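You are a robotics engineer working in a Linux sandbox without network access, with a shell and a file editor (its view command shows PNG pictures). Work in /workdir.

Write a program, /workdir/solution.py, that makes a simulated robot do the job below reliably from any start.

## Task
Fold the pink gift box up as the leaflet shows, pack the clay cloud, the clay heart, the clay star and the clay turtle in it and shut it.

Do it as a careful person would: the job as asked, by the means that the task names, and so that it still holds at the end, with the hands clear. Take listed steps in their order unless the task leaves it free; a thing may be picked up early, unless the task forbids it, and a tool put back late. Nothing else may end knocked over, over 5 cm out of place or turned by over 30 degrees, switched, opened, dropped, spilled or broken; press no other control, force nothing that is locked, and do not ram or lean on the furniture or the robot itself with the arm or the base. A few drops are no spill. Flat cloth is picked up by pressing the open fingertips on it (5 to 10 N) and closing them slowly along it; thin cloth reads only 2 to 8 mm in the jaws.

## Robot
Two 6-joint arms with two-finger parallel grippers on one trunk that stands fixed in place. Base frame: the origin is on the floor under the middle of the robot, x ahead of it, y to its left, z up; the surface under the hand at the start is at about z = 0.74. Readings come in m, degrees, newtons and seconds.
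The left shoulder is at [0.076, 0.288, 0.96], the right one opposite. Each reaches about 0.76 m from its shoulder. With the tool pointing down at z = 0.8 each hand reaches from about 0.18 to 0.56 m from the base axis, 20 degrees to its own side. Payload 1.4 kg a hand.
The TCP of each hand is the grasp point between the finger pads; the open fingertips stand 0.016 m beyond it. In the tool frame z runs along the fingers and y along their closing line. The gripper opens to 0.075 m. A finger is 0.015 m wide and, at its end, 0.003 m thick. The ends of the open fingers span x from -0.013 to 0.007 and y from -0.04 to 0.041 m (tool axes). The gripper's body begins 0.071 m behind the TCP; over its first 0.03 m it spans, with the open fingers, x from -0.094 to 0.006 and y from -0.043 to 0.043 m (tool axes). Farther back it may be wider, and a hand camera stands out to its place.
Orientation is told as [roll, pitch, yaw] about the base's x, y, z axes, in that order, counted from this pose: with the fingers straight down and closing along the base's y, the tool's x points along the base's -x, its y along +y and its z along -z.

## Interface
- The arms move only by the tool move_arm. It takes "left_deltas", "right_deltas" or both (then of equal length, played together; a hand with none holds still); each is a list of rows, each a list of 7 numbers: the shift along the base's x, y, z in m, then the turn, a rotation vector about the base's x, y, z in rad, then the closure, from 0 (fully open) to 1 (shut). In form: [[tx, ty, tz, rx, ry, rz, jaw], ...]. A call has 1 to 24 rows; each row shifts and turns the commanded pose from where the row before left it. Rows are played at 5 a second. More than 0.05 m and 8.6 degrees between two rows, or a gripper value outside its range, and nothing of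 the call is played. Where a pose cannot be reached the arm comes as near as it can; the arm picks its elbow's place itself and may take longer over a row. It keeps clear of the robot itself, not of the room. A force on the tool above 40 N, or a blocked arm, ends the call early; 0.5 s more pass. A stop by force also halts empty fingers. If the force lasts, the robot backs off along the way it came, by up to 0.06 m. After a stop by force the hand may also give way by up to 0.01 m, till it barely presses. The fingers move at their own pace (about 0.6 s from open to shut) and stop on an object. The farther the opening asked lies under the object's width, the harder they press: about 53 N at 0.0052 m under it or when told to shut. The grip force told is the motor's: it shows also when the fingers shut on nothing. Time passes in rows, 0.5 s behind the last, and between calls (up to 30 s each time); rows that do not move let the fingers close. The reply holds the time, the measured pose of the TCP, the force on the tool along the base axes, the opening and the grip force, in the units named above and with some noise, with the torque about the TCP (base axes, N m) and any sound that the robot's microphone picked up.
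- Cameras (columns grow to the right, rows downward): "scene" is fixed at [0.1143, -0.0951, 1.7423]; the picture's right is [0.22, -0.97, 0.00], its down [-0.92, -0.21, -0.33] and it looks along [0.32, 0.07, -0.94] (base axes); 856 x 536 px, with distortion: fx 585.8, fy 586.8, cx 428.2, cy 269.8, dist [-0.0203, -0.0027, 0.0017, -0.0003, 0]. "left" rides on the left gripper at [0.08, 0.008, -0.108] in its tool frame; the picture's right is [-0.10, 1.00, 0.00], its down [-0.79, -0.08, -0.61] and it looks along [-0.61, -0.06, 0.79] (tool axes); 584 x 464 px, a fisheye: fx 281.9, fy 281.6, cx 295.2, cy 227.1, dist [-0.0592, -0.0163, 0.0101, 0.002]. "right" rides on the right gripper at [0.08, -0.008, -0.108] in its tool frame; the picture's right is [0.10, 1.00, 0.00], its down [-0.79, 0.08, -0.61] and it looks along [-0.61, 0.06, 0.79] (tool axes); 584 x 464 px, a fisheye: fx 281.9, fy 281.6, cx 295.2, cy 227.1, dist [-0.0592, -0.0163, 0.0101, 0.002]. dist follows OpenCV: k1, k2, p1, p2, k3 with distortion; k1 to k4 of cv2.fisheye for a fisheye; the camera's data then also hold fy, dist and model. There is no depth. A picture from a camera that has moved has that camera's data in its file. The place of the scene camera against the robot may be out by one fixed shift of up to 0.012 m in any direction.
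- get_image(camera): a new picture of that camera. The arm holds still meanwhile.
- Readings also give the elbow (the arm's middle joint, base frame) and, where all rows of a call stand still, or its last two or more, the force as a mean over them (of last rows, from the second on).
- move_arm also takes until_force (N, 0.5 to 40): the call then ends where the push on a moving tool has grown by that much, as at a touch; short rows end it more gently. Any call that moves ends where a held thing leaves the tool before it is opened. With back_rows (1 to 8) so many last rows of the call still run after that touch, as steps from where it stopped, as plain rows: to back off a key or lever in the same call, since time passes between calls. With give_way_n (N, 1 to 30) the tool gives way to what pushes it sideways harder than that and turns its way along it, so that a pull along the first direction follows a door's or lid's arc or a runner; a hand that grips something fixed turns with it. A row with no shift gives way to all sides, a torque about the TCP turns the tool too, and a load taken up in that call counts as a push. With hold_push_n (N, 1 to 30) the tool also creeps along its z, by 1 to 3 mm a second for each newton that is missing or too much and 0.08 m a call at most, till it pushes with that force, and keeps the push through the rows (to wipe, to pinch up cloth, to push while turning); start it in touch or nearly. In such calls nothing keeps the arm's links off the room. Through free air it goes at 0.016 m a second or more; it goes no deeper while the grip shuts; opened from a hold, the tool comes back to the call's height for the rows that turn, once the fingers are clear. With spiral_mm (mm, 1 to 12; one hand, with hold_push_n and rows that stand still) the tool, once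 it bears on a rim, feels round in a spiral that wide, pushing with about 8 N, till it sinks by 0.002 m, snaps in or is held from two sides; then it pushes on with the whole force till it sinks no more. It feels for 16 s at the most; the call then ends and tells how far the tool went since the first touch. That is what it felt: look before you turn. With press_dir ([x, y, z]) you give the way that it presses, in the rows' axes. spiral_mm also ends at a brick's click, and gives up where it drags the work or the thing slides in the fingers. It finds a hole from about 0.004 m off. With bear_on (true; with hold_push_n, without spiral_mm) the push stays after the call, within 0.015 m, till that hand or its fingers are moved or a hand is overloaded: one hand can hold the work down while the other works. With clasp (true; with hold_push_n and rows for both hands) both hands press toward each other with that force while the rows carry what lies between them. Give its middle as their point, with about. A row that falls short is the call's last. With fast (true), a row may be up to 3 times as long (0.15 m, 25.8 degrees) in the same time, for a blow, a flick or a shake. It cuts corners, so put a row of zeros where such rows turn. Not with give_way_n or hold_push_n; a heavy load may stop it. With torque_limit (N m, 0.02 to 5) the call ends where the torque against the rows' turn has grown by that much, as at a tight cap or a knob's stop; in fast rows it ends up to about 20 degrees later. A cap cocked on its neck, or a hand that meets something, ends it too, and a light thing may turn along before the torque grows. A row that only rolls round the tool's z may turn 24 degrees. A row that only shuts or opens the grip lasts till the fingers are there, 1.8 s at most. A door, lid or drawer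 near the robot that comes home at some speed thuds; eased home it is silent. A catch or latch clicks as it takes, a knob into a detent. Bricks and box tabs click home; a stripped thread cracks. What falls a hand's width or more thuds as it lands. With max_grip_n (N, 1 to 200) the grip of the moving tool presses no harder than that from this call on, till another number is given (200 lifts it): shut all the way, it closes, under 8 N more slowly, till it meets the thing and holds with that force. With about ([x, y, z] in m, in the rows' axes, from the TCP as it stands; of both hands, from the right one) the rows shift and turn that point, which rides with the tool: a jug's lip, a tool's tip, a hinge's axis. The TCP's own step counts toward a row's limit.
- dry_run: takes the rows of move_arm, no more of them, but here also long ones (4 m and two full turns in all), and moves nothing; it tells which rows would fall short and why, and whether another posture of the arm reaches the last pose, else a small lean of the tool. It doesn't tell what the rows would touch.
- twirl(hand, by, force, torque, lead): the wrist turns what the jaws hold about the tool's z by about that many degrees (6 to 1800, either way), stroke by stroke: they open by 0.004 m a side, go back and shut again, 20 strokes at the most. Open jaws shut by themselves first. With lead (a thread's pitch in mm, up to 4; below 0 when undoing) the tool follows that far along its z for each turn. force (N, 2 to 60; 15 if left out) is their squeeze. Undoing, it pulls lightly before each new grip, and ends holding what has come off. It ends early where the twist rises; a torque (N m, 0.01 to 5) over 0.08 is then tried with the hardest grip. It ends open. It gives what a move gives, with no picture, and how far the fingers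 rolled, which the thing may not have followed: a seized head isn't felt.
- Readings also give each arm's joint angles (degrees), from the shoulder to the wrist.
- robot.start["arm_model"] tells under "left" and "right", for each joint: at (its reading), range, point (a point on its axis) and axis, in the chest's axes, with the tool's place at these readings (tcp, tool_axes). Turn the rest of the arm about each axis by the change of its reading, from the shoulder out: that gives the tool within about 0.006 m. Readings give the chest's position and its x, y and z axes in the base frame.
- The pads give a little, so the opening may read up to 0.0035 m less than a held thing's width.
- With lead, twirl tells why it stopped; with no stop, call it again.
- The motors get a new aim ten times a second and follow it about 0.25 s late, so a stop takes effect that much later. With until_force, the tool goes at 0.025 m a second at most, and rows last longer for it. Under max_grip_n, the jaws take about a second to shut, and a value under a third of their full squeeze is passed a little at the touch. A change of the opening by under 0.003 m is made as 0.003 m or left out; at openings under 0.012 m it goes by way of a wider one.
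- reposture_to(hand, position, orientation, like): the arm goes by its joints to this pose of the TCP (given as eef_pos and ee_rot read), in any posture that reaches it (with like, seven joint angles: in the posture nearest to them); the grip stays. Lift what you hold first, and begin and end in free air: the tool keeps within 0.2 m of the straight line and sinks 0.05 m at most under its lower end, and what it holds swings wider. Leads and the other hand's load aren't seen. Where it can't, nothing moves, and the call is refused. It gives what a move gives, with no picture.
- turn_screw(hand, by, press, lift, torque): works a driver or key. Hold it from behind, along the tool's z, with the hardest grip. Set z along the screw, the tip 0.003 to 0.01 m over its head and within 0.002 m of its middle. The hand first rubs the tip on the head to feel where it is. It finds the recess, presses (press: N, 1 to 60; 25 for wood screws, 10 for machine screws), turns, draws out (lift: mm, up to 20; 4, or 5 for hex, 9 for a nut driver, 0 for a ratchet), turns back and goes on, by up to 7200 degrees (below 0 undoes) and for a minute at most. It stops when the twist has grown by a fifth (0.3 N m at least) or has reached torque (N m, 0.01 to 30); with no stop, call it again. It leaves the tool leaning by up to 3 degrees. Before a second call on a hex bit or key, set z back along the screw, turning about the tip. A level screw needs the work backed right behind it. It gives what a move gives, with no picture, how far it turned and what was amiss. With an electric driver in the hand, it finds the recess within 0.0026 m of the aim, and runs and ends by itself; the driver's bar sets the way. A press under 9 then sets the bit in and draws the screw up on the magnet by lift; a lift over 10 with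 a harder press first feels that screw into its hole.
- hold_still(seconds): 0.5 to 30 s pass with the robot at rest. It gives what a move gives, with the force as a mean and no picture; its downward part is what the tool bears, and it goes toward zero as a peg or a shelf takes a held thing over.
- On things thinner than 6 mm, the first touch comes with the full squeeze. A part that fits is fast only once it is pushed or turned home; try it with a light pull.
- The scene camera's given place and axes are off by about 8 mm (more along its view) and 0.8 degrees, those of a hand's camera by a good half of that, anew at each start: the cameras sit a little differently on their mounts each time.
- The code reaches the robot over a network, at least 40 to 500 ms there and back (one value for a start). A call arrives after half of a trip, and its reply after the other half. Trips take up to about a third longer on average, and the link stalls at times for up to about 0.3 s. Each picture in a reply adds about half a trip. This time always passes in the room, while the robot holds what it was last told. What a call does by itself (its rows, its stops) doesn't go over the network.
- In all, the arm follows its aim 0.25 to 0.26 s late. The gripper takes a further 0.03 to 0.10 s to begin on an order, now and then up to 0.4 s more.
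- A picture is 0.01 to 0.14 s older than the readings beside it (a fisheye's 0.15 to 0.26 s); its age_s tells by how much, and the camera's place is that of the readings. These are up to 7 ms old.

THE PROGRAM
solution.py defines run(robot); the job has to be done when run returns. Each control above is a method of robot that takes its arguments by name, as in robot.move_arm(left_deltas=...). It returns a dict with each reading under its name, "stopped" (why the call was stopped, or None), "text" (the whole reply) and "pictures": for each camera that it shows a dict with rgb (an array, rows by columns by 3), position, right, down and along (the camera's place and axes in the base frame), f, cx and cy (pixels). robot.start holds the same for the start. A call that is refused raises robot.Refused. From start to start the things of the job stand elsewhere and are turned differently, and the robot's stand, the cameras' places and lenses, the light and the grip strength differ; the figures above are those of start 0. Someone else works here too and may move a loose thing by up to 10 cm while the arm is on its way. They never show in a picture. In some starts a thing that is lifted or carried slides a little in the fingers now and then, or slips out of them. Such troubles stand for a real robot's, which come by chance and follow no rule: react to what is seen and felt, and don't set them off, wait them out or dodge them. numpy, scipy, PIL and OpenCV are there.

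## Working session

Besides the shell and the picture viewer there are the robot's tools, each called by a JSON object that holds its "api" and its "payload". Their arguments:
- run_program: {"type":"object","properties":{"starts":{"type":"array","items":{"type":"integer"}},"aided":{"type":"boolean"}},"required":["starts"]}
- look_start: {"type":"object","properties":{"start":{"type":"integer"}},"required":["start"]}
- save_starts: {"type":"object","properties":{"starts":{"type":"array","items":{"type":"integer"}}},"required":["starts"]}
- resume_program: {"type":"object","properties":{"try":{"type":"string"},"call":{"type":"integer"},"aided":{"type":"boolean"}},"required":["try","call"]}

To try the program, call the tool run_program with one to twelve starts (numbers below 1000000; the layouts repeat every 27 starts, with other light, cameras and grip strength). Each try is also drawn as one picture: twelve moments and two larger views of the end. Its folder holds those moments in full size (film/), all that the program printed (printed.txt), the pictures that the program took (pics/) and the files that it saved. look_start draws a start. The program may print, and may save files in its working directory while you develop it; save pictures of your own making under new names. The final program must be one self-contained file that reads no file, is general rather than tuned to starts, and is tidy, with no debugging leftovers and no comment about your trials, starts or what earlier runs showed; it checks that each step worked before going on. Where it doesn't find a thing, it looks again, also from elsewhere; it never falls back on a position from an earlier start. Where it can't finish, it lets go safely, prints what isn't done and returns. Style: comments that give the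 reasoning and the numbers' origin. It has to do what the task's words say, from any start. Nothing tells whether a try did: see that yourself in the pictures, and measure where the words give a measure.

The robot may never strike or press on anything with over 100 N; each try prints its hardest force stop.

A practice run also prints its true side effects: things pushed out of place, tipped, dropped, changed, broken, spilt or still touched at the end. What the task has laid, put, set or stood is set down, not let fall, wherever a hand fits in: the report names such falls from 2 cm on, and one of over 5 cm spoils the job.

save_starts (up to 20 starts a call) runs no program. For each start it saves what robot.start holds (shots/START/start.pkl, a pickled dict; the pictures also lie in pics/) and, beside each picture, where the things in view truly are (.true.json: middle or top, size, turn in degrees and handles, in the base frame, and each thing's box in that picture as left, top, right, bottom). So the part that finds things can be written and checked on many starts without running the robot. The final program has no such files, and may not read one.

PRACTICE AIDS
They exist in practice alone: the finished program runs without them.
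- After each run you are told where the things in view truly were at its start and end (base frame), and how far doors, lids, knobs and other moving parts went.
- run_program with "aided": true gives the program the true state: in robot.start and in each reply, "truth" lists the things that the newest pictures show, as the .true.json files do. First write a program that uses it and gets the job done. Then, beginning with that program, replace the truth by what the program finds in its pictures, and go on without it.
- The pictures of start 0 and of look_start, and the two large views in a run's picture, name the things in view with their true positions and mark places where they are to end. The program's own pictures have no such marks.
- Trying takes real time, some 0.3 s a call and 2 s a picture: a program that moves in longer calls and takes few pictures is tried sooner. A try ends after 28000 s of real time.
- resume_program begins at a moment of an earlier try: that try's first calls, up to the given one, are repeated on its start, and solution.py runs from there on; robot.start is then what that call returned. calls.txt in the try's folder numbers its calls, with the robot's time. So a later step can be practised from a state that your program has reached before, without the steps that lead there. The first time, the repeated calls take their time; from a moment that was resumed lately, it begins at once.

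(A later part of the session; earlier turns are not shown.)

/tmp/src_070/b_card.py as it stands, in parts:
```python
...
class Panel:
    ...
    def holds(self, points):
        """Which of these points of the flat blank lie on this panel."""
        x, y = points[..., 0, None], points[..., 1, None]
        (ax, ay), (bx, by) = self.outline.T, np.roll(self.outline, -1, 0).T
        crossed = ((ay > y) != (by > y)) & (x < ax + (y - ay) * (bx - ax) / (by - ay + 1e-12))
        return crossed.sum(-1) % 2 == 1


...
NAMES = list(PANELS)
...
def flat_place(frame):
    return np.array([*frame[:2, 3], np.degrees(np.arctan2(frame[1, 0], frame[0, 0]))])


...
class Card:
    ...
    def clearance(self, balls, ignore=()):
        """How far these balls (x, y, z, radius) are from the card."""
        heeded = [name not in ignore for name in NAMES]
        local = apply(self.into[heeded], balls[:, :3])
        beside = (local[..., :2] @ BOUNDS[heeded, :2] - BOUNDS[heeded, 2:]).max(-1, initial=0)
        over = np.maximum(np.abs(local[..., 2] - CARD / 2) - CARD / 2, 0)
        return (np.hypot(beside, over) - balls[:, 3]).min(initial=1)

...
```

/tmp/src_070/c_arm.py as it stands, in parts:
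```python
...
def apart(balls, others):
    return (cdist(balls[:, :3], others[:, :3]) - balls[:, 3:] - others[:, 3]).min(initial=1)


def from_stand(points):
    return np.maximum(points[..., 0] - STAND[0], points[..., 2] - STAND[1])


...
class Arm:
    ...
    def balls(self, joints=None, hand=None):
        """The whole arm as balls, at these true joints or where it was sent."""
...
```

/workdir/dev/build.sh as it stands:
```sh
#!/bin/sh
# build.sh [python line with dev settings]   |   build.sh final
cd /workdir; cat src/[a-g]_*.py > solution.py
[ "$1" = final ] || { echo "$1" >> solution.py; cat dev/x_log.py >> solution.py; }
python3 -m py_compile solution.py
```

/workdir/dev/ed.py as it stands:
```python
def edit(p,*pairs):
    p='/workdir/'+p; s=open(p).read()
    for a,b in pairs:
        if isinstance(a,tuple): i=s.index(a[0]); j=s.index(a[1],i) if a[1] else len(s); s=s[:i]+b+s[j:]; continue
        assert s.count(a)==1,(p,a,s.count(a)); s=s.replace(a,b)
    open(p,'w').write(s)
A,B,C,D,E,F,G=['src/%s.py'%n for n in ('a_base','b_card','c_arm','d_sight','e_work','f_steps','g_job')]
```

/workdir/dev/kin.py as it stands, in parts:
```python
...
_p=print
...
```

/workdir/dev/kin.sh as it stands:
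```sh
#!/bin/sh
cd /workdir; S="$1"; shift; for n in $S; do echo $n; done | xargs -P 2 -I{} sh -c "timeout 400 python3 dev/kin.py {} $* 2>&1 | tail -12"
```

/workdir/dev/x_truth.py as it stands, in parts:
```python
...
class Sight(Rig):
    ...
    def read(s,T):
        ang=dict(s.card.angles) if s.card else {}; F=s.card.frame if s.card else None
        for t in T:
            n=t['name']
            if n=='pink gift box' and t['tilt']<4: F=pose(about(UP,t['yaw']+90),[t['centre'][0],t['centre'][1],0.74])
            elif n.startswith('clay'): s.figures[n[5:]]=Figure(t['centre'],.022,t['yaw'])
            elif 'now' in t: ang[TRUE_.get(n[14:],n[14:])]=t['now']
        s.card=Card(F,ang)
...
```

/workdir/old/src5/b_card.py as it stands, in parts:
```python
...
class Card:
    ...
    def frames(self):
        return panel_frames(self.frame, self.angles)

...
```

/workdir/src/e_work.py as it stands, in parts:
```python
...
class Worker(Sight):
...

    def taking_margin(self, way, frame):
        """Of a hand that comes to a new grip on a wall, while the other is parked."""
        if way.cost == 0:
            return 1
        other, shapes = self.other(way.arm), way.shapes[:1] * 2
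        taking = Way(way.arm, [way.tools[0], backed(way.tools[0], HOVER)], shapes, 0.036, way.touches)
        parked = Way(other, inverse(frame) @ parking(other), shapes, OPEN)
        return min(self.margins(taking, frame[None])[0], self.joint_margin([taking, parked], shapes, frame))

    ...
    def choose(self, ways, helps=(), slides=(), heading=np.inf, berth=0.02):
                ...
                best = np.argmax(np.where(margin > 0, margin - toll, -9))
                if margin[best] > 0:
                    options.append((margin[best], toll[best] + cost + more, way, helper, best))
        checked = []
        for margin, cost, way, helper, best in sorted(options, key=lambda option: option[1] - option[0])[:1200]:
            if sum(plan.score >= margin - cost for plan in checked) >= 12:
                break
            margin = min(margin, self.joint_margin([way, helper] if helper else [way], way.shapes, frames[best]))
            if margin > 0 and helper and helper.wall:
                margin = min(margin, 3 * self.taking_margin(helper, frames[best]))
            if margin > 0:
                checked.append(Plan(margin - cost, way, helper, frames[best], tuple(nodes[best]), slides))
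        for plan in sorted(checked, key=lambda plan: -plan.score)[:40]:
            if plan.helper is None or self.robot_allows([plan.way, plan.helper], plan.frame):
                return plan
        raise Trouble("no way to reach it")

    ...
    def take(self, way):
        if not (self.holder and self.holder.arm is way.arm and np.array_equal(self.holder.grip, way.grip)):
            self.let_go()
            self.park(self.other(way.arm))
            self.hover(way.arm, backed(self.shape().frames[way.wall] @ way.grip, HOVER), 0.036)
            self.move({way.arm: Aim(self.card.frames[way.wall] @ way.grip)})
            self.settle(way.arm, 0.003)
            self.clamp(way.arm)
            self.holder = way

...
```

```bash
cd /workdir; cat > /tmp/why.py <<'EOF'
L=FR['travel']; s=L['self']; arm=L['arm']; b=arm.balls(L['end'],L['hand']); _p(arm.name,flat_place(s.card.frame),s.card.angles, L['tool'][:3,[2,3]].T)
_p({k:round(s.card.clearance(b,[m for m in NAMES if m!=k]),3) for k in NAMES}, apart(b,L['other']), apart(b,L['figures']), (from_stand(b[:,:3])-b[:,3]).min())
EOF
dev/kin.sh 15 v=1 job=070_start96:369 stop=ears why=/tmp/why.py 2>&1 | cut -c1-900
```

```text
there is no room for the left hand [('<lambda>', 347), ('side', 348), ('take', 408), ('hover', 375), ('travel', 329)]
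left [  0.41  -0.08 -42.33] {'front': np.float64(1.172158863050981), 'rim': np.float64(0.14021818436205166), 'inner': np.float64(0.09444550368203194), 'back': np.float64(6.726031154125893), 'lid': np.float64(-1.4087868190614883), 'flap': np.float64(-0.33421744998016445), 'left side': np.float64(86.60452084976728), 'left front ear': np.float64(-12.816703768259806), 'left back ear': np.float64(-10.1470593271792), 'left wing': np.float64(0.7108394263375047), 'right side': np.float64(60.869048977367285), 'right front ear': np.float64(-8.804705824608845), 'right back ear': np.float64(-0.037671011416563455), 'right wing': np.float64(0.7832745639160295)} [[ 0.64  0.   -0.77]
 [ 0.33 -0.16  0.81]]
{'floor': np.float64(0.064), 'front': np.float64(0.091), 'rim': np.float64(0.116), 'inner': np.float64(0.116), 'back': np.float64(0.085), 'lid': np.float64(0.128), 'flap': np.float64(0.263), 'left side': np.float64(0.168), 'left front ear': np.float64(0.186), 'left back ear': np.float64(0.184), 'left wing': np.float64(0.177), 'right side': np.float64(0.021), 'right front ear': np.float64(0.061), 'right back ear': np.float64(0.06), 'right wing': np.float64(0.14)} -0.016914980803145033 0.31275599349194866 0.011845083606864891
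```

```bash
cd /workdir; cat > /tmp/e.py <<'EOF'
exec(open('/workdir/dev/ed.py').read())
edit(E,('''    def taking_margin(self, way, frame):
        """Of a hand that comes to a new grip on a wall, while the other is parked."""
        if way.cost == 0:
            return 1
''','''    def holds(self, way):
        return self.holder and self.holder.arm is way.arm and np.array_equal(self.holder.grip, way.grip)

    def taking_margin(self, way, frame):
        """Of a hand that comes to a new grip on a wall, while the other is parked."""
        if not way.wall or self.holds(way):
            return 1
'''),
('''            if margin > 0 and helper and helper.wall:
                margin = min(margin, 3 * self.taking_margin(helper, frames[best]))
''','''            if margin > 0:
                margin = min(margin, 3 * self.taking_margin(helper or way, frames[best]))
'''),
('''        if not (self.holder and self.holder.arm is way.arm and np.array_equal(self.holder.grip, way.grip)):
''','''        if not self.holds(way):
'''))
EOF
python3 /tmp/e.py; dev/kin.sh 15 v=1 job=070_start96:369 stop=ears 2>&1 | cut -c1-700; dev/kin.sh "4 9" v=1 | cut -c1-700
```

```text
15 ok 1s robot 51s rarisi:0.94@0.41,-0.12,-12
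4 ok 117s robot 1094s putuas pustas pustas rafisi:1.45@0.40,-0.04,18 rafisi:1.00@0.40,-0.04,18 ralesi:0.82@0.38,-0.08,-42 fo4ea:0.67@0.38,-0.08,-42 fo3ea:0.65@0.40,-0.08,-132 fo2ea:0.36@0.46,-0.04,158 fo1ea:0.41@0.36,-0.14,58 rafr:0.35@0.52,-0.18,78 rofrov:0.27@0.48,-0.10,-42 raba:0.77@0.48,-0.08,-62 belewi:0.60@0.42,-0.04,-122 beriwi:0.40@0.50,-0.04,148 befl:0.69@0.42,-0.12,88 pacl:0.88@0.38,-0.08,88 past patu pahe shli:0.56@0.40,-0.08,88
9 ok 122s robot 1157s puclas <h r0.51 l52 ro-0 b8> puheas putuas putuas <s r0.63 l44 ro-0 b22> pustas pustas rafisi:1.63@0.40,-0.06,-3 rafisi:1.00@0.40,-0.06,-3 ralesi:0.88@0.40,-0.02,-23 fo4ea:0.67@0.40,-0.02,-23 fo3ea:0.63@0.38,0.02,-123 fo2ea:0.36@0.46,0.02,157 fo1ea:0.50@0.42,0.04,87 rafr:0.52@0.46,0.04,107 rofrov:0.42@0.42,0.02,97 raba:0.74@0.42,-0.06,97 belewi:0.38@0.46,-0.06,-143 beriwi:0.45@0.54,-0.06,157 befl:0.82@0.48,-0.00,97 past:0.91@0.46,0.02,97 pacl pahe patu shli:0.71@0.40,0.06,97
```

```bash
cd /workdir; rm -rf /tmp/src_072; cp -r src /tmp/src_072; dev/build.sh final
```

```text
(no output)
```

{"api": "run_program", "payload": {"starts": [103,104,107,108,109,110,113,114,115,116,118,120]}}

```text
start 103: the program ran to its end; ended at 1605 s after 743 calls; force stops 0; side effects: none; picture: runs/072_start103/film.png
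truly, at the start (base frame, m): pink gift box middle [0.452, -0.051, 0.741], turned -117.0 degrees; clay cloud middle [0.514, 0.162, 0.749], turned -30.0 degrees; pink gift box inside top [0.453, -0.051, 0.743], turned -117.0 degrees; clay heart middle [0.502, 0.307, 0.749], turned -28.0 degrees; clay star middle [0.645, -0.326, 0.749], turned 1.0 degrees; clay turtle middle [0.478, -0.332, 0.749], turned -115.0 degrees; pink gift box right side middle [0.406, -0.142, 0.741], turned to -0.0 degrees (shut 90.0, open 0.0); pink gift box right front ear middle [0.31, -0.093, 0.741], turned to -0.0 degrees (shut 90.0, open 0.0); pink gift box right back ear middle [0.501, -0.19, 0.741], turned to 0.0 degrees (shut 90.0, open 0.0); pink gift box front wall middle [0.356, -0.002, 0.741], turned to -0.0 degrees (shut 90.0, open 0.0); pink gift box wall top middle [0.33, 0.011, 0.741], turned to -0.0 degrees (shut 90.0, open 0.0); pink gift box inner wall middle [0.305, 0.024, 0.741], turned to 0.0 degrees (shut 90.0, open 0.0); pink gift box back wall middle [0.548, -0.099, 0.741], turned to -0.0 degrees (shut 90.0, open 0.0); pink gift box left front ear middle [0.402, 0.089, 0.741], turned to -0.0 degrees (shut 90.0, open 0.0); pink gift box right lid wing middle [0.6, -0.228, 0.741], turned to 0.0 degrees (shut 90.0, open 0.0); pink gift box left side middle [0.498, 0.041, 0.741], turned to -0.0 degrees (shut 90.0, open 0.0)
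truly, at the end (base frame, m): pink gift box middle [0.397, -0.073, 0.741], turned -17.0 degrees; pink gift box inside top [0.398, -0.071, 0.743], turned -17.0 degrees; pink gift box wall top middle [0.375, -0.148, 0.793], turned to 82.8 degrees (shut 90.0, open 0.0); pink gift box front wall middle [0.374, -0.151, 0.767], turned to 89.5 degrees (shut 90.0, open 0.0); pink gift box inner wall middle [0.376, -0.145, 0.768], turned to 96.3 degrees (shut 90.0, open 0.0); pink gift box lid flap middle [0.377, -0.14, 0.765], turned to 85.0 degrees (shut 90.0, open 0.0); pink gift box left side middle [0.324, -0.051, 0.767], turned to 89.7 degrees (shut 90.0, open 0.0); pink gift box lid middle [0.399, -0.066, 0.789], turned to 94.8 degrees (shut 90.0, open 0.0); pink gift box left lid wing middle [0.33, -0.048, 0.769], turned to 92.0 degrees (shut 90.0, open 0.0); pink gift box right side middle [0.471, -0.095, 0.767], turned to 89.7 degrees (shut 90.0, open 0.0); pink gift box right lid wing middle [0.467, -0.089, 0.769], turned to 92.5 degrees (shut 90.0, open 0.0); pink gift box left back ear middle [0.374, 0.016, 0.767], turned to 89.5 degrees (shut 90.0, open 0.0); pink gift box back wall middle [0.421, 0.006, 0.767], turned to 87.7 degrees (shut 90.0, open 0.0)
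truly, parts that move: pink gift box right side turns from 90 (shut) to 0 (open) degrees: -0 at the start, -0.2 to 147.3 on the way, 89.7 at the end; pink gift box right front ear turns from 90 (shut) to 0 (open) degrees: -0 at the start, -25.3 to 141.5 on the way, 89.6 at the end; pink gift box right back ear turns from 90 (shut) to 0 (open) degrees: 0 at the start, -25.6 to 152.5 on the way, 89.5 at the end; pink gift box front wall turns from 90 (shut) to 0 (open) degrees: -0 at the start, -2.4 to 91.6 on the way, 89.5 at the end; pink gift box wall top turns from 90 (shut) to 0 (open) degrees: -0 at the start, -0 to 95.4 on the way, 82.8 at the end; pink gift box inner wall turns from 90 (shut) to 0 (open) degrees: 0 at the start, -0.2 to 111 on the way, 96.3 at the end; pink gift box back wall turns from 90 (shut) to 0 (open) degrees: -0 at the start, -0.6 to 90.5 on the way, 87.7 at the end; pink gift box left front ear turns from 90 (shut) to 0 (open) degrees: -0 at the start, -24.1 to 141.4 on the way, 89.6 at the end
Trouble in putting the star aside: stopped in row 3 (left hand): the held thing left the tool; the commanded pose is now the measured one
Trouble in putting the star aside: stopped in row 3 (left hand): the held thing left the tool; the commanded pose is now the measured one
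The box is folded, packed and shut.

start 104: the program ran to its end; ended at 1555 s after 701 calls; force stops 0; side effects: none; picture: runs/072_start104/film.png
truly, at the start (base frame, m): pink gift box middle [0.342, -0.066, 0.741], turned -100.0 degrees; clay cloud middle [0.328, 0.141, 0.749], turned -33.0 degrees; pink gift box inside top [0.344, -0.066, 0.743], turned -100.0 degrees; clay heart middle [0.494, 0.191, 0.749], turned -65.0 degrees; clay star middle [0.444, -0.276, 0.749], turned 81.0 degrees; clay turtle middle [0.697, -0.238, 0.749], turned -87.0 degrees; pink gift box left front ear middle [0.255, 0.053, 0.741], turned to -0.0 degrees (shut 90.0, open 0.0); pink gift box left side middle [0.36, 0.035, 0.741], turned to -0.0 degrees (shut 90.0, open 0.0); pink gift box right side middle [0.324, -0.167, 0.741], turned to -0.0 degrees (shut 90.0, open 0.0); pink gift box right front ear middle [0.218, -0.147, 0.741], turned to -0.0 degrees (shut 90.0, open 0.0); pink gift box left back ear middle [0.465, 0.015, 0.741], turned to 0.0 degrees (shut 90.0, open 0.0); pink gift box front wall middle [0.237, -0.047, 0.741], turned to -0.0 degrees (shut 90.0, open 0.0); pink gift box right back ear middle [0.429, -0.185, 0.741], turned to 0.0 degrees (shut 90.0, open 0.0); pink gift box wall top middle [0.208, -0.042, 0.741], turned to -0.0 degrees (shut 90.0, open 0.0); pink gift box inner wall middle [0.18, -0.037, 0.741], turned to 0.0 degrees (shut 90.0, open 0.0); pink gift box back wall middle [0.448, -0.085, 0.741], turned to -0.0 degrees (shut 90.0, open 0.0)
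truly, at the end (base frame, m): pink gift box inside top [0.451, -0.041, 0.743], turned -7.0 degrees; pink gift box wall top middle [0.442, -0.121, 0.793], turned to 85.3 degrees (shut 90.0, open 0.0); pink gift box front wall middle [0.442, -0.124, 0.767], turned to 89.5 degrees (shut 90.0, open 0.0); pink gift box inner wall middle [0.442, -0.117, 0.768], turned to 93.9 degrees (shut 90.0, open 0.0); pink gift box left back ear middle [0.413, 0.041, 0.767], turned to 89.7 degrees (shut 90.0, open 0.0); pink gift box left side middle [0.375, -0.033, 0.767], turned to 89.7 degrees (shut 90.0, open 0.0); pink gift box left lid wing middle [0.381, -0.029, 0.769], turned to 92.3 degrees (shut 90.0, open 0.0); pink gift box lid middle [0.452, -0.036, 0.789], turned to 94.8 degrees (shut 90.0, open 0.0); pink gift box back wall middle [0.461, 0.04, 0.767], turned to 87.7 degrees (shut 90.0, open 0.0); box leaflet middle [0.673, 0.317, 0.873], turned -84.0 degrees; pink gift box right side middle [0.527, -0.052, 0.767], turned to 90.7 degrees (shut 90.0, open 0.0)
truly, parts that move: pink gift box left front ear turns from 90 (shut) to 0 (open) degrees: -0 at the start, -12.4 to 141.6 on the way, 89.6 at the end; pink gift box left side turns from 90 (shut) to 0 (open) degrees: -0 at the start, -0 to 140.6 on the way, 89.7 at the end; pink gift box right side turns from 90 (shut) to 0 (open) degrees: -0 at the start, -0.4 to 147.5 on the way, 90.7 at the end; pink gift box right front ear turns from 90 (shut) to 0 (open) degrees: -0 at the start, -26 to 142 on the way, 89.6 at the end; pink gift box left back ear turns from 90 (shut) to 0 (open) degrees: 0 at the start, -12.4 to 151.8 on the way, 89.7 at the end; pink gift box front wall turns from 90 (shut) to 0 (open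) degrees: -0 at the start, -2 to 92 on the way, 89.5 at the end; pink gift box right back ear turns from 90 (shut) to 0 (open) degrees: 0 at the start, -26.3 to 148.9 on the way, 89.5 at the end; pink gift box wall top turns from 90 (shut) to 0 (open) degrees: -0 at the start, -0.1 to 97.3 on the way, 85.3 at the end
Trouble in putting the turtle aside: the turtle is not where it was seen
The box is folded, packed and shut.

start 107: the program ran to its end; ended at 1477 s after 680 calls; force stops 0; side effects: none; picture: runs/072_start107/film.png
truly, at the start (base frame, m): pink gift box middle [0.341, -0.169, 0.741], turned -85.0 degrees; clay cloud middle [0.344, 0.032, 0.749], turned 142.0 degrees; pink gift box inside top [0.343, -0.169, 0.743], turned -85.0 degrees; clay heart middle [0.407, 0.123, 0.749], turned 57.0 degrees; clay star middle [0.391, -0.394, 0.749], turned -97.0 degrees; clay turtle middle [0.704, -0.396, 0.749], turned -169.0 degrees; pink gift box left side middle [0.333, -0.067, 0.741], turned to -0.0 degrees (shut 90.0, open 0.0); pink gift box left front ear middle [0.225, -0.077, 0.741], turned to -0.0 degrees (shut 90.0, open 0.0); pink gift box left back ear middle [0.439, -0.059, 0.741], turned to 0.0 degrees (shut 90.0, open 0.0); pink gift box right side middle [0.35, -0.271, 0.741], turned to -0.0 degrees (shut 90.0, open 0.0); pink gift box right front ear middle [0.243, -0.28, 0.741], turned to -0.0 degrees (shut 90.0, open 0.0); pink gift box front wall middle [0.234, -0.178, 0.741], turned to -0.0 degrees (shut 90.0, open 0.0); pink gift box wall top middle [0.206, -0.181, 0.741], turned to -0.0 degrees (shut 90.0, open 0.0); pink gift box inner wall middle [0.177, -0.183, 0.741], turned to 0.0 degrees (shut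 90.0, open 0.0); pink gift box right back ear middle [0.456, -0.262, 0.741], turned to 0.0 degrees (shut 90.0, open 0.0); pink gift box back wall middle [0.448, -0.16, 0.741], turned to -0.0 degrees (shut 90.0, open 0.0)
truly, at the end (base frame, m): pink gift box wall top middle [0.356, -0.121, 0.793], turned to 86.8 degrees (shut 90.0, open 0.0); pink gift box front wall middle [0.356, -0.124, 0.767], turned to 89.4 degrees (shut 90.0, open 0.0); pink gift box inner wall middle [0.357, -0.117, 0.768], turned to 92.4 degrees (shut 90.0, open 0.0); pink gift box left back ear middle [0.325, 0.04, 0.767], turned to 89.5 degrees (shut 90.0, open 0.0); pink gift box left side middle [0.289, -0.035, 0.767], turned to 90.2 degrees (shut 90.0, open 0.0); pink gift box left lid wing middle [0.294, -0.031, 0.77], turned to 92.0 degrees (shut 90.0, open 0.0); pink gift box lid middle [0.365, -0.036, 0.79], turned to 94.2 degrees (shut 90.0, open 0.0); pink gift box back wall middle [0.373, 0.039, 0.767], turned to 87.6 degrees (shut 90.0, open 0.0); pink gift box right side middle [0.441, -0.051, 0.767], turned to 90.1 degrees (shut 90.0, open 0.0); box leaflet middle [0.658, 0.216, 0.873], turned -83.0 degrees
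truly, parts that move: pink gift box left side turns from 90 (shut) to 0 (open) degrees: -0 at the start, -0 to 149.3 on the way, 90.2 at the end; pink gift box left front ear turns from 90 (shut) to 0 (open) degrees: -0 at the start, -30.5 to 141.8 on the way, 89.6 at the end; pink gift box left back ear turns from 90 (shut) to 0 (open) degrees: 0 at the start, -31 to 150.4 on the way, 89.5 at the end; pink gift box right side turns from 90 (shut) to 0 (open) degrees: -0 at the start, -0.2 to 147.3 on the way, 90.1 at the end; pink gift box right front ear turns from 90 (shut) to 0 (open) degrees: -0 at the start, -25.3 to 141.8 on the way, 89.6 at the end; pink gift box front wall turns from 90 (shut) to 0 (open) degrees: -0 at the start, -3.7 to 90.8 on the way, 89.4 at the end; pink gift box wall top turns from 90 (shut) to 0 (open) degrees: -0 at the start, -0 to 96.7 on the way, 86.8 at the end; pink gift box inner wall turns from 90 (shut) to 0 (open) degrees: 0 at the start, -0.4 to 110.4 on the way, 92.4 at the end
The box is folded, packed and shut.

start 108: the program ran to its end; ended at 1884 s after 653 calls; force stops 0; side effects: none; picture: runs/072_start108/film.png
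truly, at the start (base frame, m): pink gift box middle [0.353, -0.079, 0.741], turned -87.0 degrees; clay cloud middle [0.467, 0.232, 0.749], turned -117.0 degrees; pink gift box inside top [0.354, -0.079, 0.743], turned -87.0 degrees; clay heart middle [0.505, 0.09, 0.749], turned -57.0 degrees; clay star middle [0.49, -0.348, 0.749], turned -131.0 degrees; clay turtle middle [0.666, -0.236, 0.749], turned 84.0 degrees; pink gift box left front ear middle [0.241, 0.018, 0.741], turned to -0.0 degrees (shut 90.0, open 0.0); pink gift box left side middle [0.348, 0.023, 0.741], turned to -0.0 degrees (shut 90.0, open 0.0); pink gift box right side middle [0.357, -0.181, 0.741], turned to -0.0 degrees (shut 90.0, open 0.0); pink gift box right front ear middle [0.25, -0.186, 0.741], turned to -0.0 degrees (shut 90.0, open 0.0); pink gift box front wall middle [0.245, -0.084, 0.741], turned to -0.0 degrees (shut 90.0, open 0.0); pink gift box wall top middle [0.217, -0.085, 0.741], turned to -0.0 degrees (shut 90.0, open 0.0); pink gift box inner wall middle [0.188, -0.087, 0.741], turned to 0.0 degrees (shut 90.0, open 0.0); pink gift box right back ear middle [0.464, -0.176, 0.741], turned to 0.0 degrees (shut 90.0, open 0.0); pink gift box left back ear middle [0.455, 0.028, 0.741], turned to 0.0 degrees (shut 90.0, open 0.0); pink gift box back wall middle [0.46, -0.074, 0.741], turned to -0.0 degrees (shut 90.0, open 0.0)
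truly, at the end (base frame, m): pink gift box middle [0.258, -0.268, 0.741], turned -3.0 degrees; clay cloud middle [0.346, 0.385, 0.749], turned -177.0 degrees; pink gift box inside top [0.258, -0.266, 0.743], turned -3.0 degrees; clay heart middle [0.27, 0.338, 0.749], turned 142.0 degrees; clay star middle [0.345, 0.315, 0.749], turned -57.0 degrees; clay turtle middle [0.424, 0.386, 0.749], turned 91.0 degrees; pink gift box wall top middle [0.254, -0.346, 0.793], turned to 80.4 degrees (shut 90.0, open 0.0); pink gift box inner wall middle [0.254, -0.342, 0.768], turned to 98.7 degrees (shut 90.0, open 0.0); pink gift box front wall middle [0.253, -0.35, 0.767], turned to 89.5 degrees (shut 90.0, open 0.0); pink gift box right front ear middle [0.301, -0.349, 0.768], turned to 89.7 degrees (shut 90.0, open 0.0); pink gift box left front ear middle [0.206, -0.344, 0.768], turned to 89.6 degrees (shut 90.0, open 0.0); pink gift box right side middle [0.335, -0.272, 0.767], turned to 88.6 degrees (shut 90.0, open 0.0); pink gift box left side middle [0.181, -0.264, 0.767], turned to 88.9 degrees (shut 90.0, open 0.0); pink gift box left back ear middle [0.214, -0.187, 0.768], turned to 89.4 degrees (shut 90.0, open 0.0); pink gift box right back ear middle [0.342, -0.166, 0.767], turned to -1.9 degrees (shut 90.0, open 0.0); pink gift box back wall middle [0.264, -0.161, 0.743], turned to 3.4 degrees (shut 90.0, open 0.0)
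truly, parts that move: pink gift box left front ear turns from 90 (shut) to 0 (open) degrees: -0 at the start, -16.6 to 142.2 on the way, 89.6 at the end; pink gift box left side turns from 90 (shut) to 0 (open) degrees: -0 at the start, -0 to 142.1 on the way, 88.9 at the end; pink gift box right side turns from 90 (shut) to 0 (open) degrees: -0 at the start, -0.3 to 146.4 on the way, 88.6 at the end; pink gift box right front ear turns from 90 (shut) to 0 (open) degrees: -0 at the start, -22.8 to 142.1 on the way, 89.7 at the end; pink gift box front wall turns from 90 (shut) to 0 (open) degrees: -0 at the start, -2.5 to 92.2 on the way, 89.5 at the end; pink gift box wall top turns from 90 (shut) to 0 (open) degrees: -0 at the start, -0.9 to 96.8 on the way, 80.4 at the end; pink gift box inner wall turns from 90 (shut) to 0 (open) degrees: 0 at the start, -1.1 to 110.4 on the way, 98.7 at the end; pink gift box right back ear turns from 90 (shut) to 0 (open) degrees: 0 at the start, -23.1 to 149.9 on the way, -1.9 at the end
Trouble in rolling the front over: the card does not look as it should
Trouble in raising the back: the card does not look as it should
Trouble in raising the back: the card does not look as it should
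Trouble in raising the back: the card does not look as it should
Trouble in raising the back: the card does not look as it should
Trouble in raising the back: the card does not look as it should
Trouble in raising the back: the card does not look as it should
Trouble in raising the back: the card does not look as it should
Not done: raising the back, and what follows it.

start 109: the program ran to its end; ended at 1511 s after 715 calls; force stops 0; side effects: none; picture: runs/072_start109/film.png
truly, at the start (base frame, m): pink gift box middle [0.334, -0.034, 0.741], turned -106.0 degrees; clay cloud middle [0.365, 0.286, 0.749], turned -68.0 degrees; pink gift box inside top [0.335, -0.034, 0.743], turned -106.0 degrees; clay heart middle [0.432, 0.156, 0.749], turned 53.0 degrees; clay star middle [0.586, -0.293, 0.749], turned 86.0 degrees; clay turtle middle [0.5, -0.25, 0.749], turned -169.0 degrees; pink gift box left side middle [0.361, 0.064, 0.741], turned to -0.0 degrees (shut 90.0, open 0.0); pink gift box right back ear middle [0.409, -0.161, 0.741], turned to 0.0 degrees (shut 90.0, open 0.0); pink gift box left front ear middle [0.257, 0.093, 0.741], turned to -0.0 degrees (shut 90.0, open 0.0); pink gift box right side middle [0.306, -0.132, 0.741], turned to -0.0 degrees (shut 90.0, open 0.0); pink gift box front wall middle [0.23, -0.005, 0.741], turned to -0.0 degrees (shut 90.0, open 0.0); pink gift box right lid wing middle [0.514, -0.179, 0.741], turned to 0.0 degrees (shut 90.0, open 0.0); pink gift box wall top middle [0.202, 0.002, 0.741], turned to -0.0 degrees (shut 90.0, open 0.0); pink gift box left back ear middle [0.464, 0.036, 0.741], turned to 0.0 degrees (shut 90.0, open 0.0); pink gift box back wall middle [0.437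, -0.063, 0.741], turned to -0.0 degrees (shut 90.0, open 0.0); pink gift box inner wall middle [0.175, 0.01, 0.741], turned to 0.0 degrees (shut 90.0, open 0.0)
truly, at the end (base frame, m): pink gift box wall top middle [0.372, -0.103, 0.793], turned to 85.7 degrees (shut 90.0, open 0.0); pink gift box front wall middle [0.372, -0.107, 0.767], turned to 89.5 degrees (shut 90.0, open 0.0); pink gift box inner wall middle [0.372, -0.1, 0.768], turned to 93.5 degrees (shut 90.0, open 0.0); pink gift box lid flap middle [0.372, -0.095, 0.772], turned to 87.4 degrees (shut 90.0, open 0.0); pink gift box left back ear middle [0.324, 0.054, 0.767], turned to 89.4 degrees (shut 90.0, open 0.0); pink gift box back wall middle [0.372, 0.058, 0.767], turned to 87.5 degrees (shut 90.0, open 0.0); pink gift box left side middle [0.295, -0.025, 0.767], turned to 89.5 degrees (shut 90.0, open 0.0); pink gift box left lid wing middle [0.301, -0.021, 0.773], turned to 92.8 degrees (shut 90.0, open 0.0); pink gift box lid middle [0.372, -0.018, 0.793], turned to 92.3 degrees (shut 90.0, open 0.0); pink gift box right side middle [0.449, -0.025, 0.767], turned to 89.6 degrees (shut 90.0, open 0.0); box leaflet middle [0.65, 0.285, 0.873], turned -101.0 degrees
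truly, parts that move: pink gift box left side turns from 90 (shut) to 0 (open) degrees: -0 at the start, -0 to 146.7 on the way, 89.5 at the end; pink gift box right back ear turns from 90 (shut) to 0 (open) degrees: 0 at the start, -27.9 to 152.4 on the way, 89.4 at the end; pink gift box left front ear turns from 90 (shut) to 0 (open) degrees: -0 at the start, -23.5 to 142 on the way, 89.6 at the end; pink gift box right side turns from 90 (shut) to 0 (open) degrees: -0 at the start, -0.3 to 148.4 on the way, 89.6 at the end; pink gift box front wall turns from 90 (shut) to 0 (open) degrees: -0 at the start, -4.2 to 91.7 on the way, 89.5 at the end; pink gift box right lid wing turns from 90 (shut) to 0 (open) degrees: 0 at the start, 0 to 155.9 on the way, 92.2 at the end; pink gift box wall top turns from 90 (shut) to 0 (open) degrees: -0 at the start, -0 to 97.5 on the way, 85.7 at the end; pink gift box left back ear turns from 90 (shut) to 0 (open) degrees: 0 at the start, -23.8 to 140.2 on the way, 89.4 at the end
Trouble in packing the star: stopped in row 3 (left hand): the held thing left the tool; the commanded pose is now the measured one
The box is folded, packed and shut.

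start 110: the program ran to its end; ended at 2009 s after 891 calls; force stops 0; side effects: none; picture: runs/072_start110/film.png
truly, at the start (base frame, m): pink gift box middle [0.339, -0.055, 0.741], turned -101.0 degrees; clay cloud middle [0.514, 0.209, 0.749], turned 104.0 degrees; pink gift box inside top [0.341, -0.055, 0.743], turned -101.0 degrees; clay heart middle [0.359, 0.214, 0.749], turned -60.0 degrees; clay star middle [0.741, -0.218, 0.749], turned 155.0 degrees; clay turtle middle [0.514, -0.263, 0.749], turned -30.0 degrees; pink gift box right side middle [0.32, -0.155, 0.741], turned to -0.0 degrees (shut 90.0, open 0.0); pink gift box right back ear middle [0.425, -0.175, 0.741], turned to 0.0 degrees (shut 90.0, open 0.0); pink gift box right front ear middle [0.214, -0.134, 0.741], turned to -0.0 degrees (shut 90.0, open 0.0); pink gift box back wall middle [0.445, -0.075, 0.741], turned to -0.0 degrees (shut 90.0, open 0.0); pink gift box right lid wing middle [0.53, -0.186, 0.741], turned to 0.0 degrees (shut 90.0, open 0.0); pink gift box front wall middle [0.234, -0.034, 0.741], turned to -0.0 degrees (shut 90.0, open 0.0); pink gift box wall top middle [0.206, -0.028, 0.741], turned to -0.0 degrees (shut 90.0, open 0.0); pink gift box lid middle [0.545, -0.095, 0.741], turned to 0.0 degrees (shut 90.0, open 0.0); pink gift box inner wall middle [0.178, -0.023, 0.741], turned to 0.0 degrees (shut 90.0, open 0.0); pink gift box left side middle [0.359, 0.046, 0.741], turned to -0.0 degrees (shut 90.0, open 0.0)
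truly, at the end (base frame, m): pink gift box middle [0.392, 0.023, 0.741], turned 7.0 degrees; clay cloud middle [0.363, -0.009, 0.752], turned -112.0 degrees; pink gift box inside top [0.392, 0.025, 0.743], turned 7.0 degrees; clay heart middle [0.568, 0.234, 0.749], turned 127.0 degrees; clay star middle [0.357, 0.051, 0.752], turned -177.0 degrees; clay turtle middle [0.423, 0.061, 0.752], turned 118.0 degrees; pink gift box lid flap middle [0.361, 0.27, 0.87], turned to 73.4 degrees (shut 90.0, open 0.0); pink gift box left lid wing middle [0.299, 0.195, 0.828], turned to 93.4 degrees (shut 90.0, open 0.0); pink gift box lid middle [0.369, 0.211, 0.809], turned to -1.2 degrees (shut 90.0, open 0.0); pink gift box right lid wing middle [0.44, 0.213, 0.828], turned to 92.1 degrees (shut 90.0, open 0.0); pink gift box left back ear middle [0.335, 0.096, 0.767], turned to 87.9 degrees (shut 90.0, open 0.0); pink gift box back wall middle [0.379, 0.125, 0.755], turned to 32.8 degrees (shut 90.0, open 0.0); pink gift box wall top middle [0.402, -0.055, 0.793], turned to 83.8 degrees (shut 90.0, open 0.0); pink gift box front wall middle [0.402, -0.058, 0.767], turned to 89.5 degrees (shut 90.0, open 0.0); pink gift box inner wall middle [0.401, -0.051, 0.768], turned to 95.4 degrees (shut 90.0, open 0.0); pink gift box right back ear middle [0.43, 0.107, 0.767], turned to 89.9 degrees (shut 90.0, open 0.0)
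truly, parts that move: pink gift box right side turns from 90 (shut) to 0 (open) degrees: -0 at the start, -0.6 to 147 on the way, 90.8 at the end; pink gift box right back ear turns from 90 (shut) to 0 (open) degrees: 0 at the start, -24.8 to 152.1 on the way, 89.9 at the end; pink gift box right front ear turns from 90 (shut) to 0 (open) degrees: -0 at the start, -24.5 to 141.9 on the way, 89.6 at the end; pink gift box back wall turns from 90 (shut) to 0 (open) degrees: -0 at the start, -0.6 to 35.5 on the way, 32.8 at the end; pink gift box right lid wing turns from 90 (shut) to 0 (open) degrees: 0 at the start, -0.1 to 155.7 on the way, 92.1 at the end; pink gift box front wall turns from 90 (shut) to 0 (open) degrees: -0 at the start, -1.6 to 90.7 on the way, 89.5 at the end; pink gift box wall top turns from 90 (shut) to 0 (open) degrees: -0 at the start, -0 to 97.5 on the way, 83.8 at the end; pink gift box lid turns from 90 (shut) to 0 (open) degrees: 0 at the start, -2.3 to 12.9 on the way, -1.2 at the end
Trouble in packing the heart: stopped in row 13 (left hand): the held thing left the tool; the commanded pose is now the measured one
Trouble in packing the heart: no way to reach the heart
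Trouble in packing the heart: no way to reach the heart
Trouble in packing the heart: no way to reach the heart
Trouble in packing the heart: no way to reach the heart
Trouble in packing the heart: no way to reach the heart
Trouble in packing the heart: no way to reach the heart
Not done: packing the heart, and what follows it.

start 113: the program ran to its end; ended at 1508 s after 672 calls; force stops 0; side effects: none; picture: runs/072_start113/film.png
truly, at the start (base frame, m): pink gift box middle [0.371, 0.045, 0.741], turned -103.0 degrees; clay cloud middle [0.484, 0.327, 0.749], turned 79.0 degrees; pink gift box inside top [0.373, 0.045, 0.743], turned -103.0 degrees; clay heart middle [0.391, 0.229, 0.749], turned -161.0 degrees; clay star middle [0.471, -0.209, 0.749], turned 44.0 degrees; clay turtle middle [0.549, -0.179, 0.749], turned 47.0 degrees; pink gift box left side middle [0.394, 0.144, 0.741], turned to -0.0 degrees (shut 90.0, open 0.0); pink gift box left front ear middle [0.29, 0.169, 0.741], turned to -0.0 degrees (shut 90.0, open 0.0); pink gift box left back ear middle [0.498, 0.12, 0.741], turned to 0.0 degrees (shut 90.0, open 0.0); pink gift box front wall middle [0.267, 0.07, 0.741], turned to -0.0 degrees (shut 90.0, open 0.0); pink gift box wall top middle [0.238, 0.076, 0.741], turned to -0.0 degrees (shut 90.0, open 0.0); pink gift box inner wall middle [0.211, 0.083, 0.741], turned to 0.0 degrees (shut 90.0, open 0.0); pink gift box back wall middle [0.475, 0.02, 0.741], turned to -0.0 degrees (shut 90.0, open 0.0); pink gift box left lid wing middle [0.599, 0.085, 0.741], turned to 0.0 degrees (shut 90.0, open 0.0); pink gift box right side middle [0.347, -0.054, 0.741], turned to -0.0 degrees (shut 90.0, open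 0.0); pink gift box right front ear middle [0.243, -0.029, 0.741], turned to -0.0 degrees (shut 90.0, open 0.0)
truly, at the end (base frame, m): pink gift box middle [0.413, -0.013, 0.741], turned 6.0 degrees; pink gift box left front ear middle [0.374, -0.096, 0.767], turned to 89.6 degrees (shut 90.0, open 0.0); pink gift box wall top middle [0.421, -0.091, 0.793], turned to 90.1 degrees (shut 90.0, open 0.0); pink gift box front wall middle [0.421, -0.094, 0.767], turned to 89.4 degrees (shut 90.0, open 0.0); pink gift box left back ear middle [0.357, 0.06, 0.767], turned to 89.5 degrees (shut 90.0, open 0.0); pink gift box inner wall middle [0.421, -0.087, 0.767], turned to 89.1 degrees (shut 90.0, open 0.0); pink gift box back wall middle [0.404, 0.069, 0.767], turned to 87.7 degrees (shut 90.0, open 0.0); pink gift box left side middle [0.337, -0.021, 0.767], turned to 89.7 degrees (shut 90.0, open 0.0); pink gift box left lid wing middle [0.341, -0.016, 0.77], turned to 92.0 degrees (shut 90.0, open 0.0); pink gift box lid middle [0.412, -0.006, 0.79], turned to 94.5 degrees (shut 90.0, open 0.0); pink gift box right side middle [0.489, -0.005, 0.767], turned to 90.1 degrees (shut 90.0, open 0.0)
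truly, parts that move: pink gift box left side turns from 90 (shut) to 0 (open) degrees: -0 at the start, -0.5 to 148.9 on the way, 89.7 at the end; pink gift box left front ear turns from 90 (shut) to 0 (open) degrees: -0 at the start, -29.2 to 141.1 on the way, 89.6 at the end; pink gift box left back ear turns from 90 (shut) to 0 (open) degrees: 0 at the start, -29.7 to 151 on the way, 89.5 at the end; pink gift box front wall turns from 90 (shut) to 0 (open) degrees: -0 at the start, -3.7 to 90.7 on the way, 89.4 at the end; pink gift box wall top turns from 90 (shut) to 0 (open) degrees: -0 at the start, -0 to 97.6 on the way, 90.1 at the end; pink gift box inner wall turns from 90 (shut) to 0 (open) degrees: 0 at the start, 0 to 111.9 on the way, 89.1 at the end; pink gift box back wall turns from 90 (shut) to 0 (open) degrees: -0 at the start, -0 to 90.5 on the way, 87.7 at the end; pink gift box left lid wing turns from 90 (shut) to 0 (open) degrees: 0 at the start, 0 to 156.3 on the way, 92 at the end
The box is folded, packed and shut.

start 114: the program ran to its end; ended at 1403 s after 679 calls; force stops 0; side effects: none; picture: runs/072_start114/film.png
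truly, at the start (base frame, m): pink gift box middle [0.41, -0.146, 0.741], turned -101.0 degrees; clay cloud middle [0.503, 0.07, 0.749], turned -137.0 degrees; pink gift box inside top [0.412, -0.147, 0.743], turned -101.0 degrees; clay heart middle [0.493, 0.162, 0.749], turned 46.0 degrees; clay star middle [0.595, -0.347, 0.749], turned 174.0 degrees; clay turtle middle [0.474, -0.352, 0.749], turned -176.0 degrees; pink gift box left front ear middle [0.325, -0.025, 0.741], turned to -0.0 degrees (shut 90.0, open 0.0); pink gift box inner wall middle [0.249, -0.114, 0.741], turned to 0.0 degrees (shut 90.0, open 0.0); pink gift box wall top middle [0.277, -0.119, 0.741], turned to -0.0 degrees (shut 90.0, open 0.0); pink gift box front wall middle [0.305, -0.125, 0.741], turned to -0.0 degrees (shut 90.0, open 0.0); pink gift box left side middle [0.431, -0.046, 0.741], turned to -0.0 degrees (shut 90.0, open 0.0); pink gift box right front ear middle [0.285, -0.225, 0.741], turned to -0.0 degrees (shut 90.0, open 0.0); pink gift box right side middle [0.39, -0.246, 0.741], turned to -0.0 degrees (shut 90.0, open 0.0); pink gift box right back ear middle [0.495, -0.267, 0.741], turned to 0.0 degrees (shut 90.0, open 0.0); pink gift box back wall middle [0.516, -0.168, 0.741], turned to -0.0 degrees (shut 90.0, open 0.0); pink gift box left back ear middle [0.535, -0.068, 0.741], turned to 0.0 degrees (shut 90.0, open 0.0)
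truly, at the end (base frame, m): pink gift box inside top [0.384, -0.097, 0.743], turned -16.0 degrees; pink gift box wall top middle [0.362, -0.174, 0.793], turned to 87.1 degrees (shut 90.0, open 0.0); pink gift box front wall middle [0.361, -0.178, 0.767], turned to 89.4 degrees (shut 90.0, open 0.0); pink gift box inner wall middle [0.363, -0.171, 0.768], turned to 92.1 degrees (shut 90.0, open 0.0); pink gift box left side middle [0.311, -0.078, 0.767], turned to 90.5 degrees (shut 90.0, open 0.0); pink gift box lid middle [0.386, -0.092, 0.789], turned to 94.8 degrees (shut 90.0, open 0.0); pink gift box left lid wing middle [0.317, -0.074, 0.769], turned to 91.7 degrees (shut 90.0, open 0.0); pink gift box right side middle [0.457, -0.12, 0.767], turned to 89.7 degrees (shut 90.0, open 0.0); pink gift box left back ear middle [0.36, -0.01, 0.767], turned to 89.5 degrees (shut 90.0, open 0.0); pink gift box back wall middle [0.407, -0.02, 0.767], turned to 87.7 degrees (shut 90.0, open 0.0)
truly, parts that move: pink gift box left front ear turns from 90 (shut) to 0 (open) degrees: -0 at the start, -52.4 to 141.5 on the way, 89.6 at the end; pink gift box inner wall turns from 90 (shut) to 0 (open) degrees: 0 at the start, -0.1 to 110 on the way, 92.1 at the end; pink gift box wall top turns from 90 (shut) to 0 (open) degrees: -0 at the start, -0 to 98.2 on the way, 87.1 at the end; pink gift box front wall turns from 90 (shut) to 0 (open) degrees: -0 at the start, -0.9 to 90.6 on the way, 89.4 at the end; pink gift box left side turns from 90 (shut) to 0 (open) degrees: -0 at the start, -0 to 152.9 on the way, 90.5 at the end; pink gift box right front ear turns from 90 (shut) to 0 (open) degrees: -0 at the start, -30.7 to 141 on the way, 89.6 at the end; pink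 gift box right side turns from 90 (shut) to 0 (open) degrees: -0 at the start, -0 to 149.3 on the way, 89.7 at the end; pink gift box right back ear turns from 90 (shut) to 0 (open) degrees: 0 at the start, -31.2 to 153.5 on the way, 89.5 at the end
The box is folded, packed and shut.

start 115: the program ran to its end; ended at 1873 s after 749 calls; force stops 0; side effects: none; picture: runs/072_start115/film.png
truly, at the start (base frame, m): pink gift box middle [0.335, -0.003, 0.741], turned -127.0 degrees; clay cloud middle [0.517, 0.167, 0.749], turned -125.0 degrees; pink gift box inside top [0.336, -0.004, 0.743], turned -127.0 degrees; clay heart middle [0.41, 0.205, 0.749], turned -56.0 degrees; clay star middle [0.319, -0.287, 0.749], turned -116.0 degrees; clay turtle middle [0.531, -0.312, 0.749], turned -20.0 degrees; pink gift box left front ear middle [0.309, 0.143, 0.741], turned to -0.0 degrees (shut 90.0, open 0.0); pink gift box left side middle [0.396, 0.079, 0.741], turned to -0.0 degrees (shut 90.0, open 0.0); pink gift box front wall middle [0.248, 0.061, 0.741], turned to -0.0 degrees (shut 90.0, open 0.0); pink gift box wall top middle [0.225, 0.078, 0.741], turned to -0.0 degrees (shut 90.0, open 0.0); pink gift box inner wall middle [0.202, 0.095, 0.741], turned to 0.0 degrees (shut 90.0, open 0.0); pink gift box right back ear middle [0.359, -0.149, 0.741], turned to 0.0 degrees (shut 90.0, open 0.0); pink gift box right front ear middle [0.187, -0.021, 0.741], turned to -0.0 degrees (shut 90.0, open 0.0); pink gift box left back ear middle [0.481, 0.015, 0.741], turned to 0.0 degrees (shut 90.0, open 0.0); pink gift box right side middle [0.274, -0.085, 0.741], turned to -0.0 degrees (shut 90.0, open 0.0); pink gift box back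 wall middle [0.421, -0.067, 0.741], turned to -0.0 degrees (shut 90.0, open 0.0)
truly, at the end (base frame, m): pink gift box middle [0.462, -0.016, 0.741], turned -5.0 degrees; pink gift box wall top middle [0.454, -0.094, 0.793], turned to 84.8 degrees (shut 90.0, open 0.0); pink gift box front wall middle [0.454, -0.098, 0.767], turned to 89.5 degrees (shut 90.0, open 0.0); pink gift box inner wall middle [0.455, -0.091, 0.768], turned to 94.3 degrees (shut 90.0, open 0.0); pink gift box lid flap middle [0.455, -0.086, 0.769], turned to 86.5 degrees (shut 90.0, open 0.0); pink gift box left back ear middle [0.421, 0.066, 0.767], turned to 89.4 degrees (shut 90.0, open 0.0); pink gift box left side middle [0.385, -0.009, 0.767], turned to 89.6 degrees (shut 90.0, open 0.0); pink gift box left lid wing middle [0.391, -0.005, 0.772], turned to 92.4 degrees (shut 90.0, open 0.0); pink gift box back wall middle [0.469, 0.066, 0.767], turned to 87.6 degrees (shut 90.0, open 0.0); pink gift box lid middle [0.462, -0.009, 0.791], turned to 93.3 degrees (shut 90.0, open 0.0)
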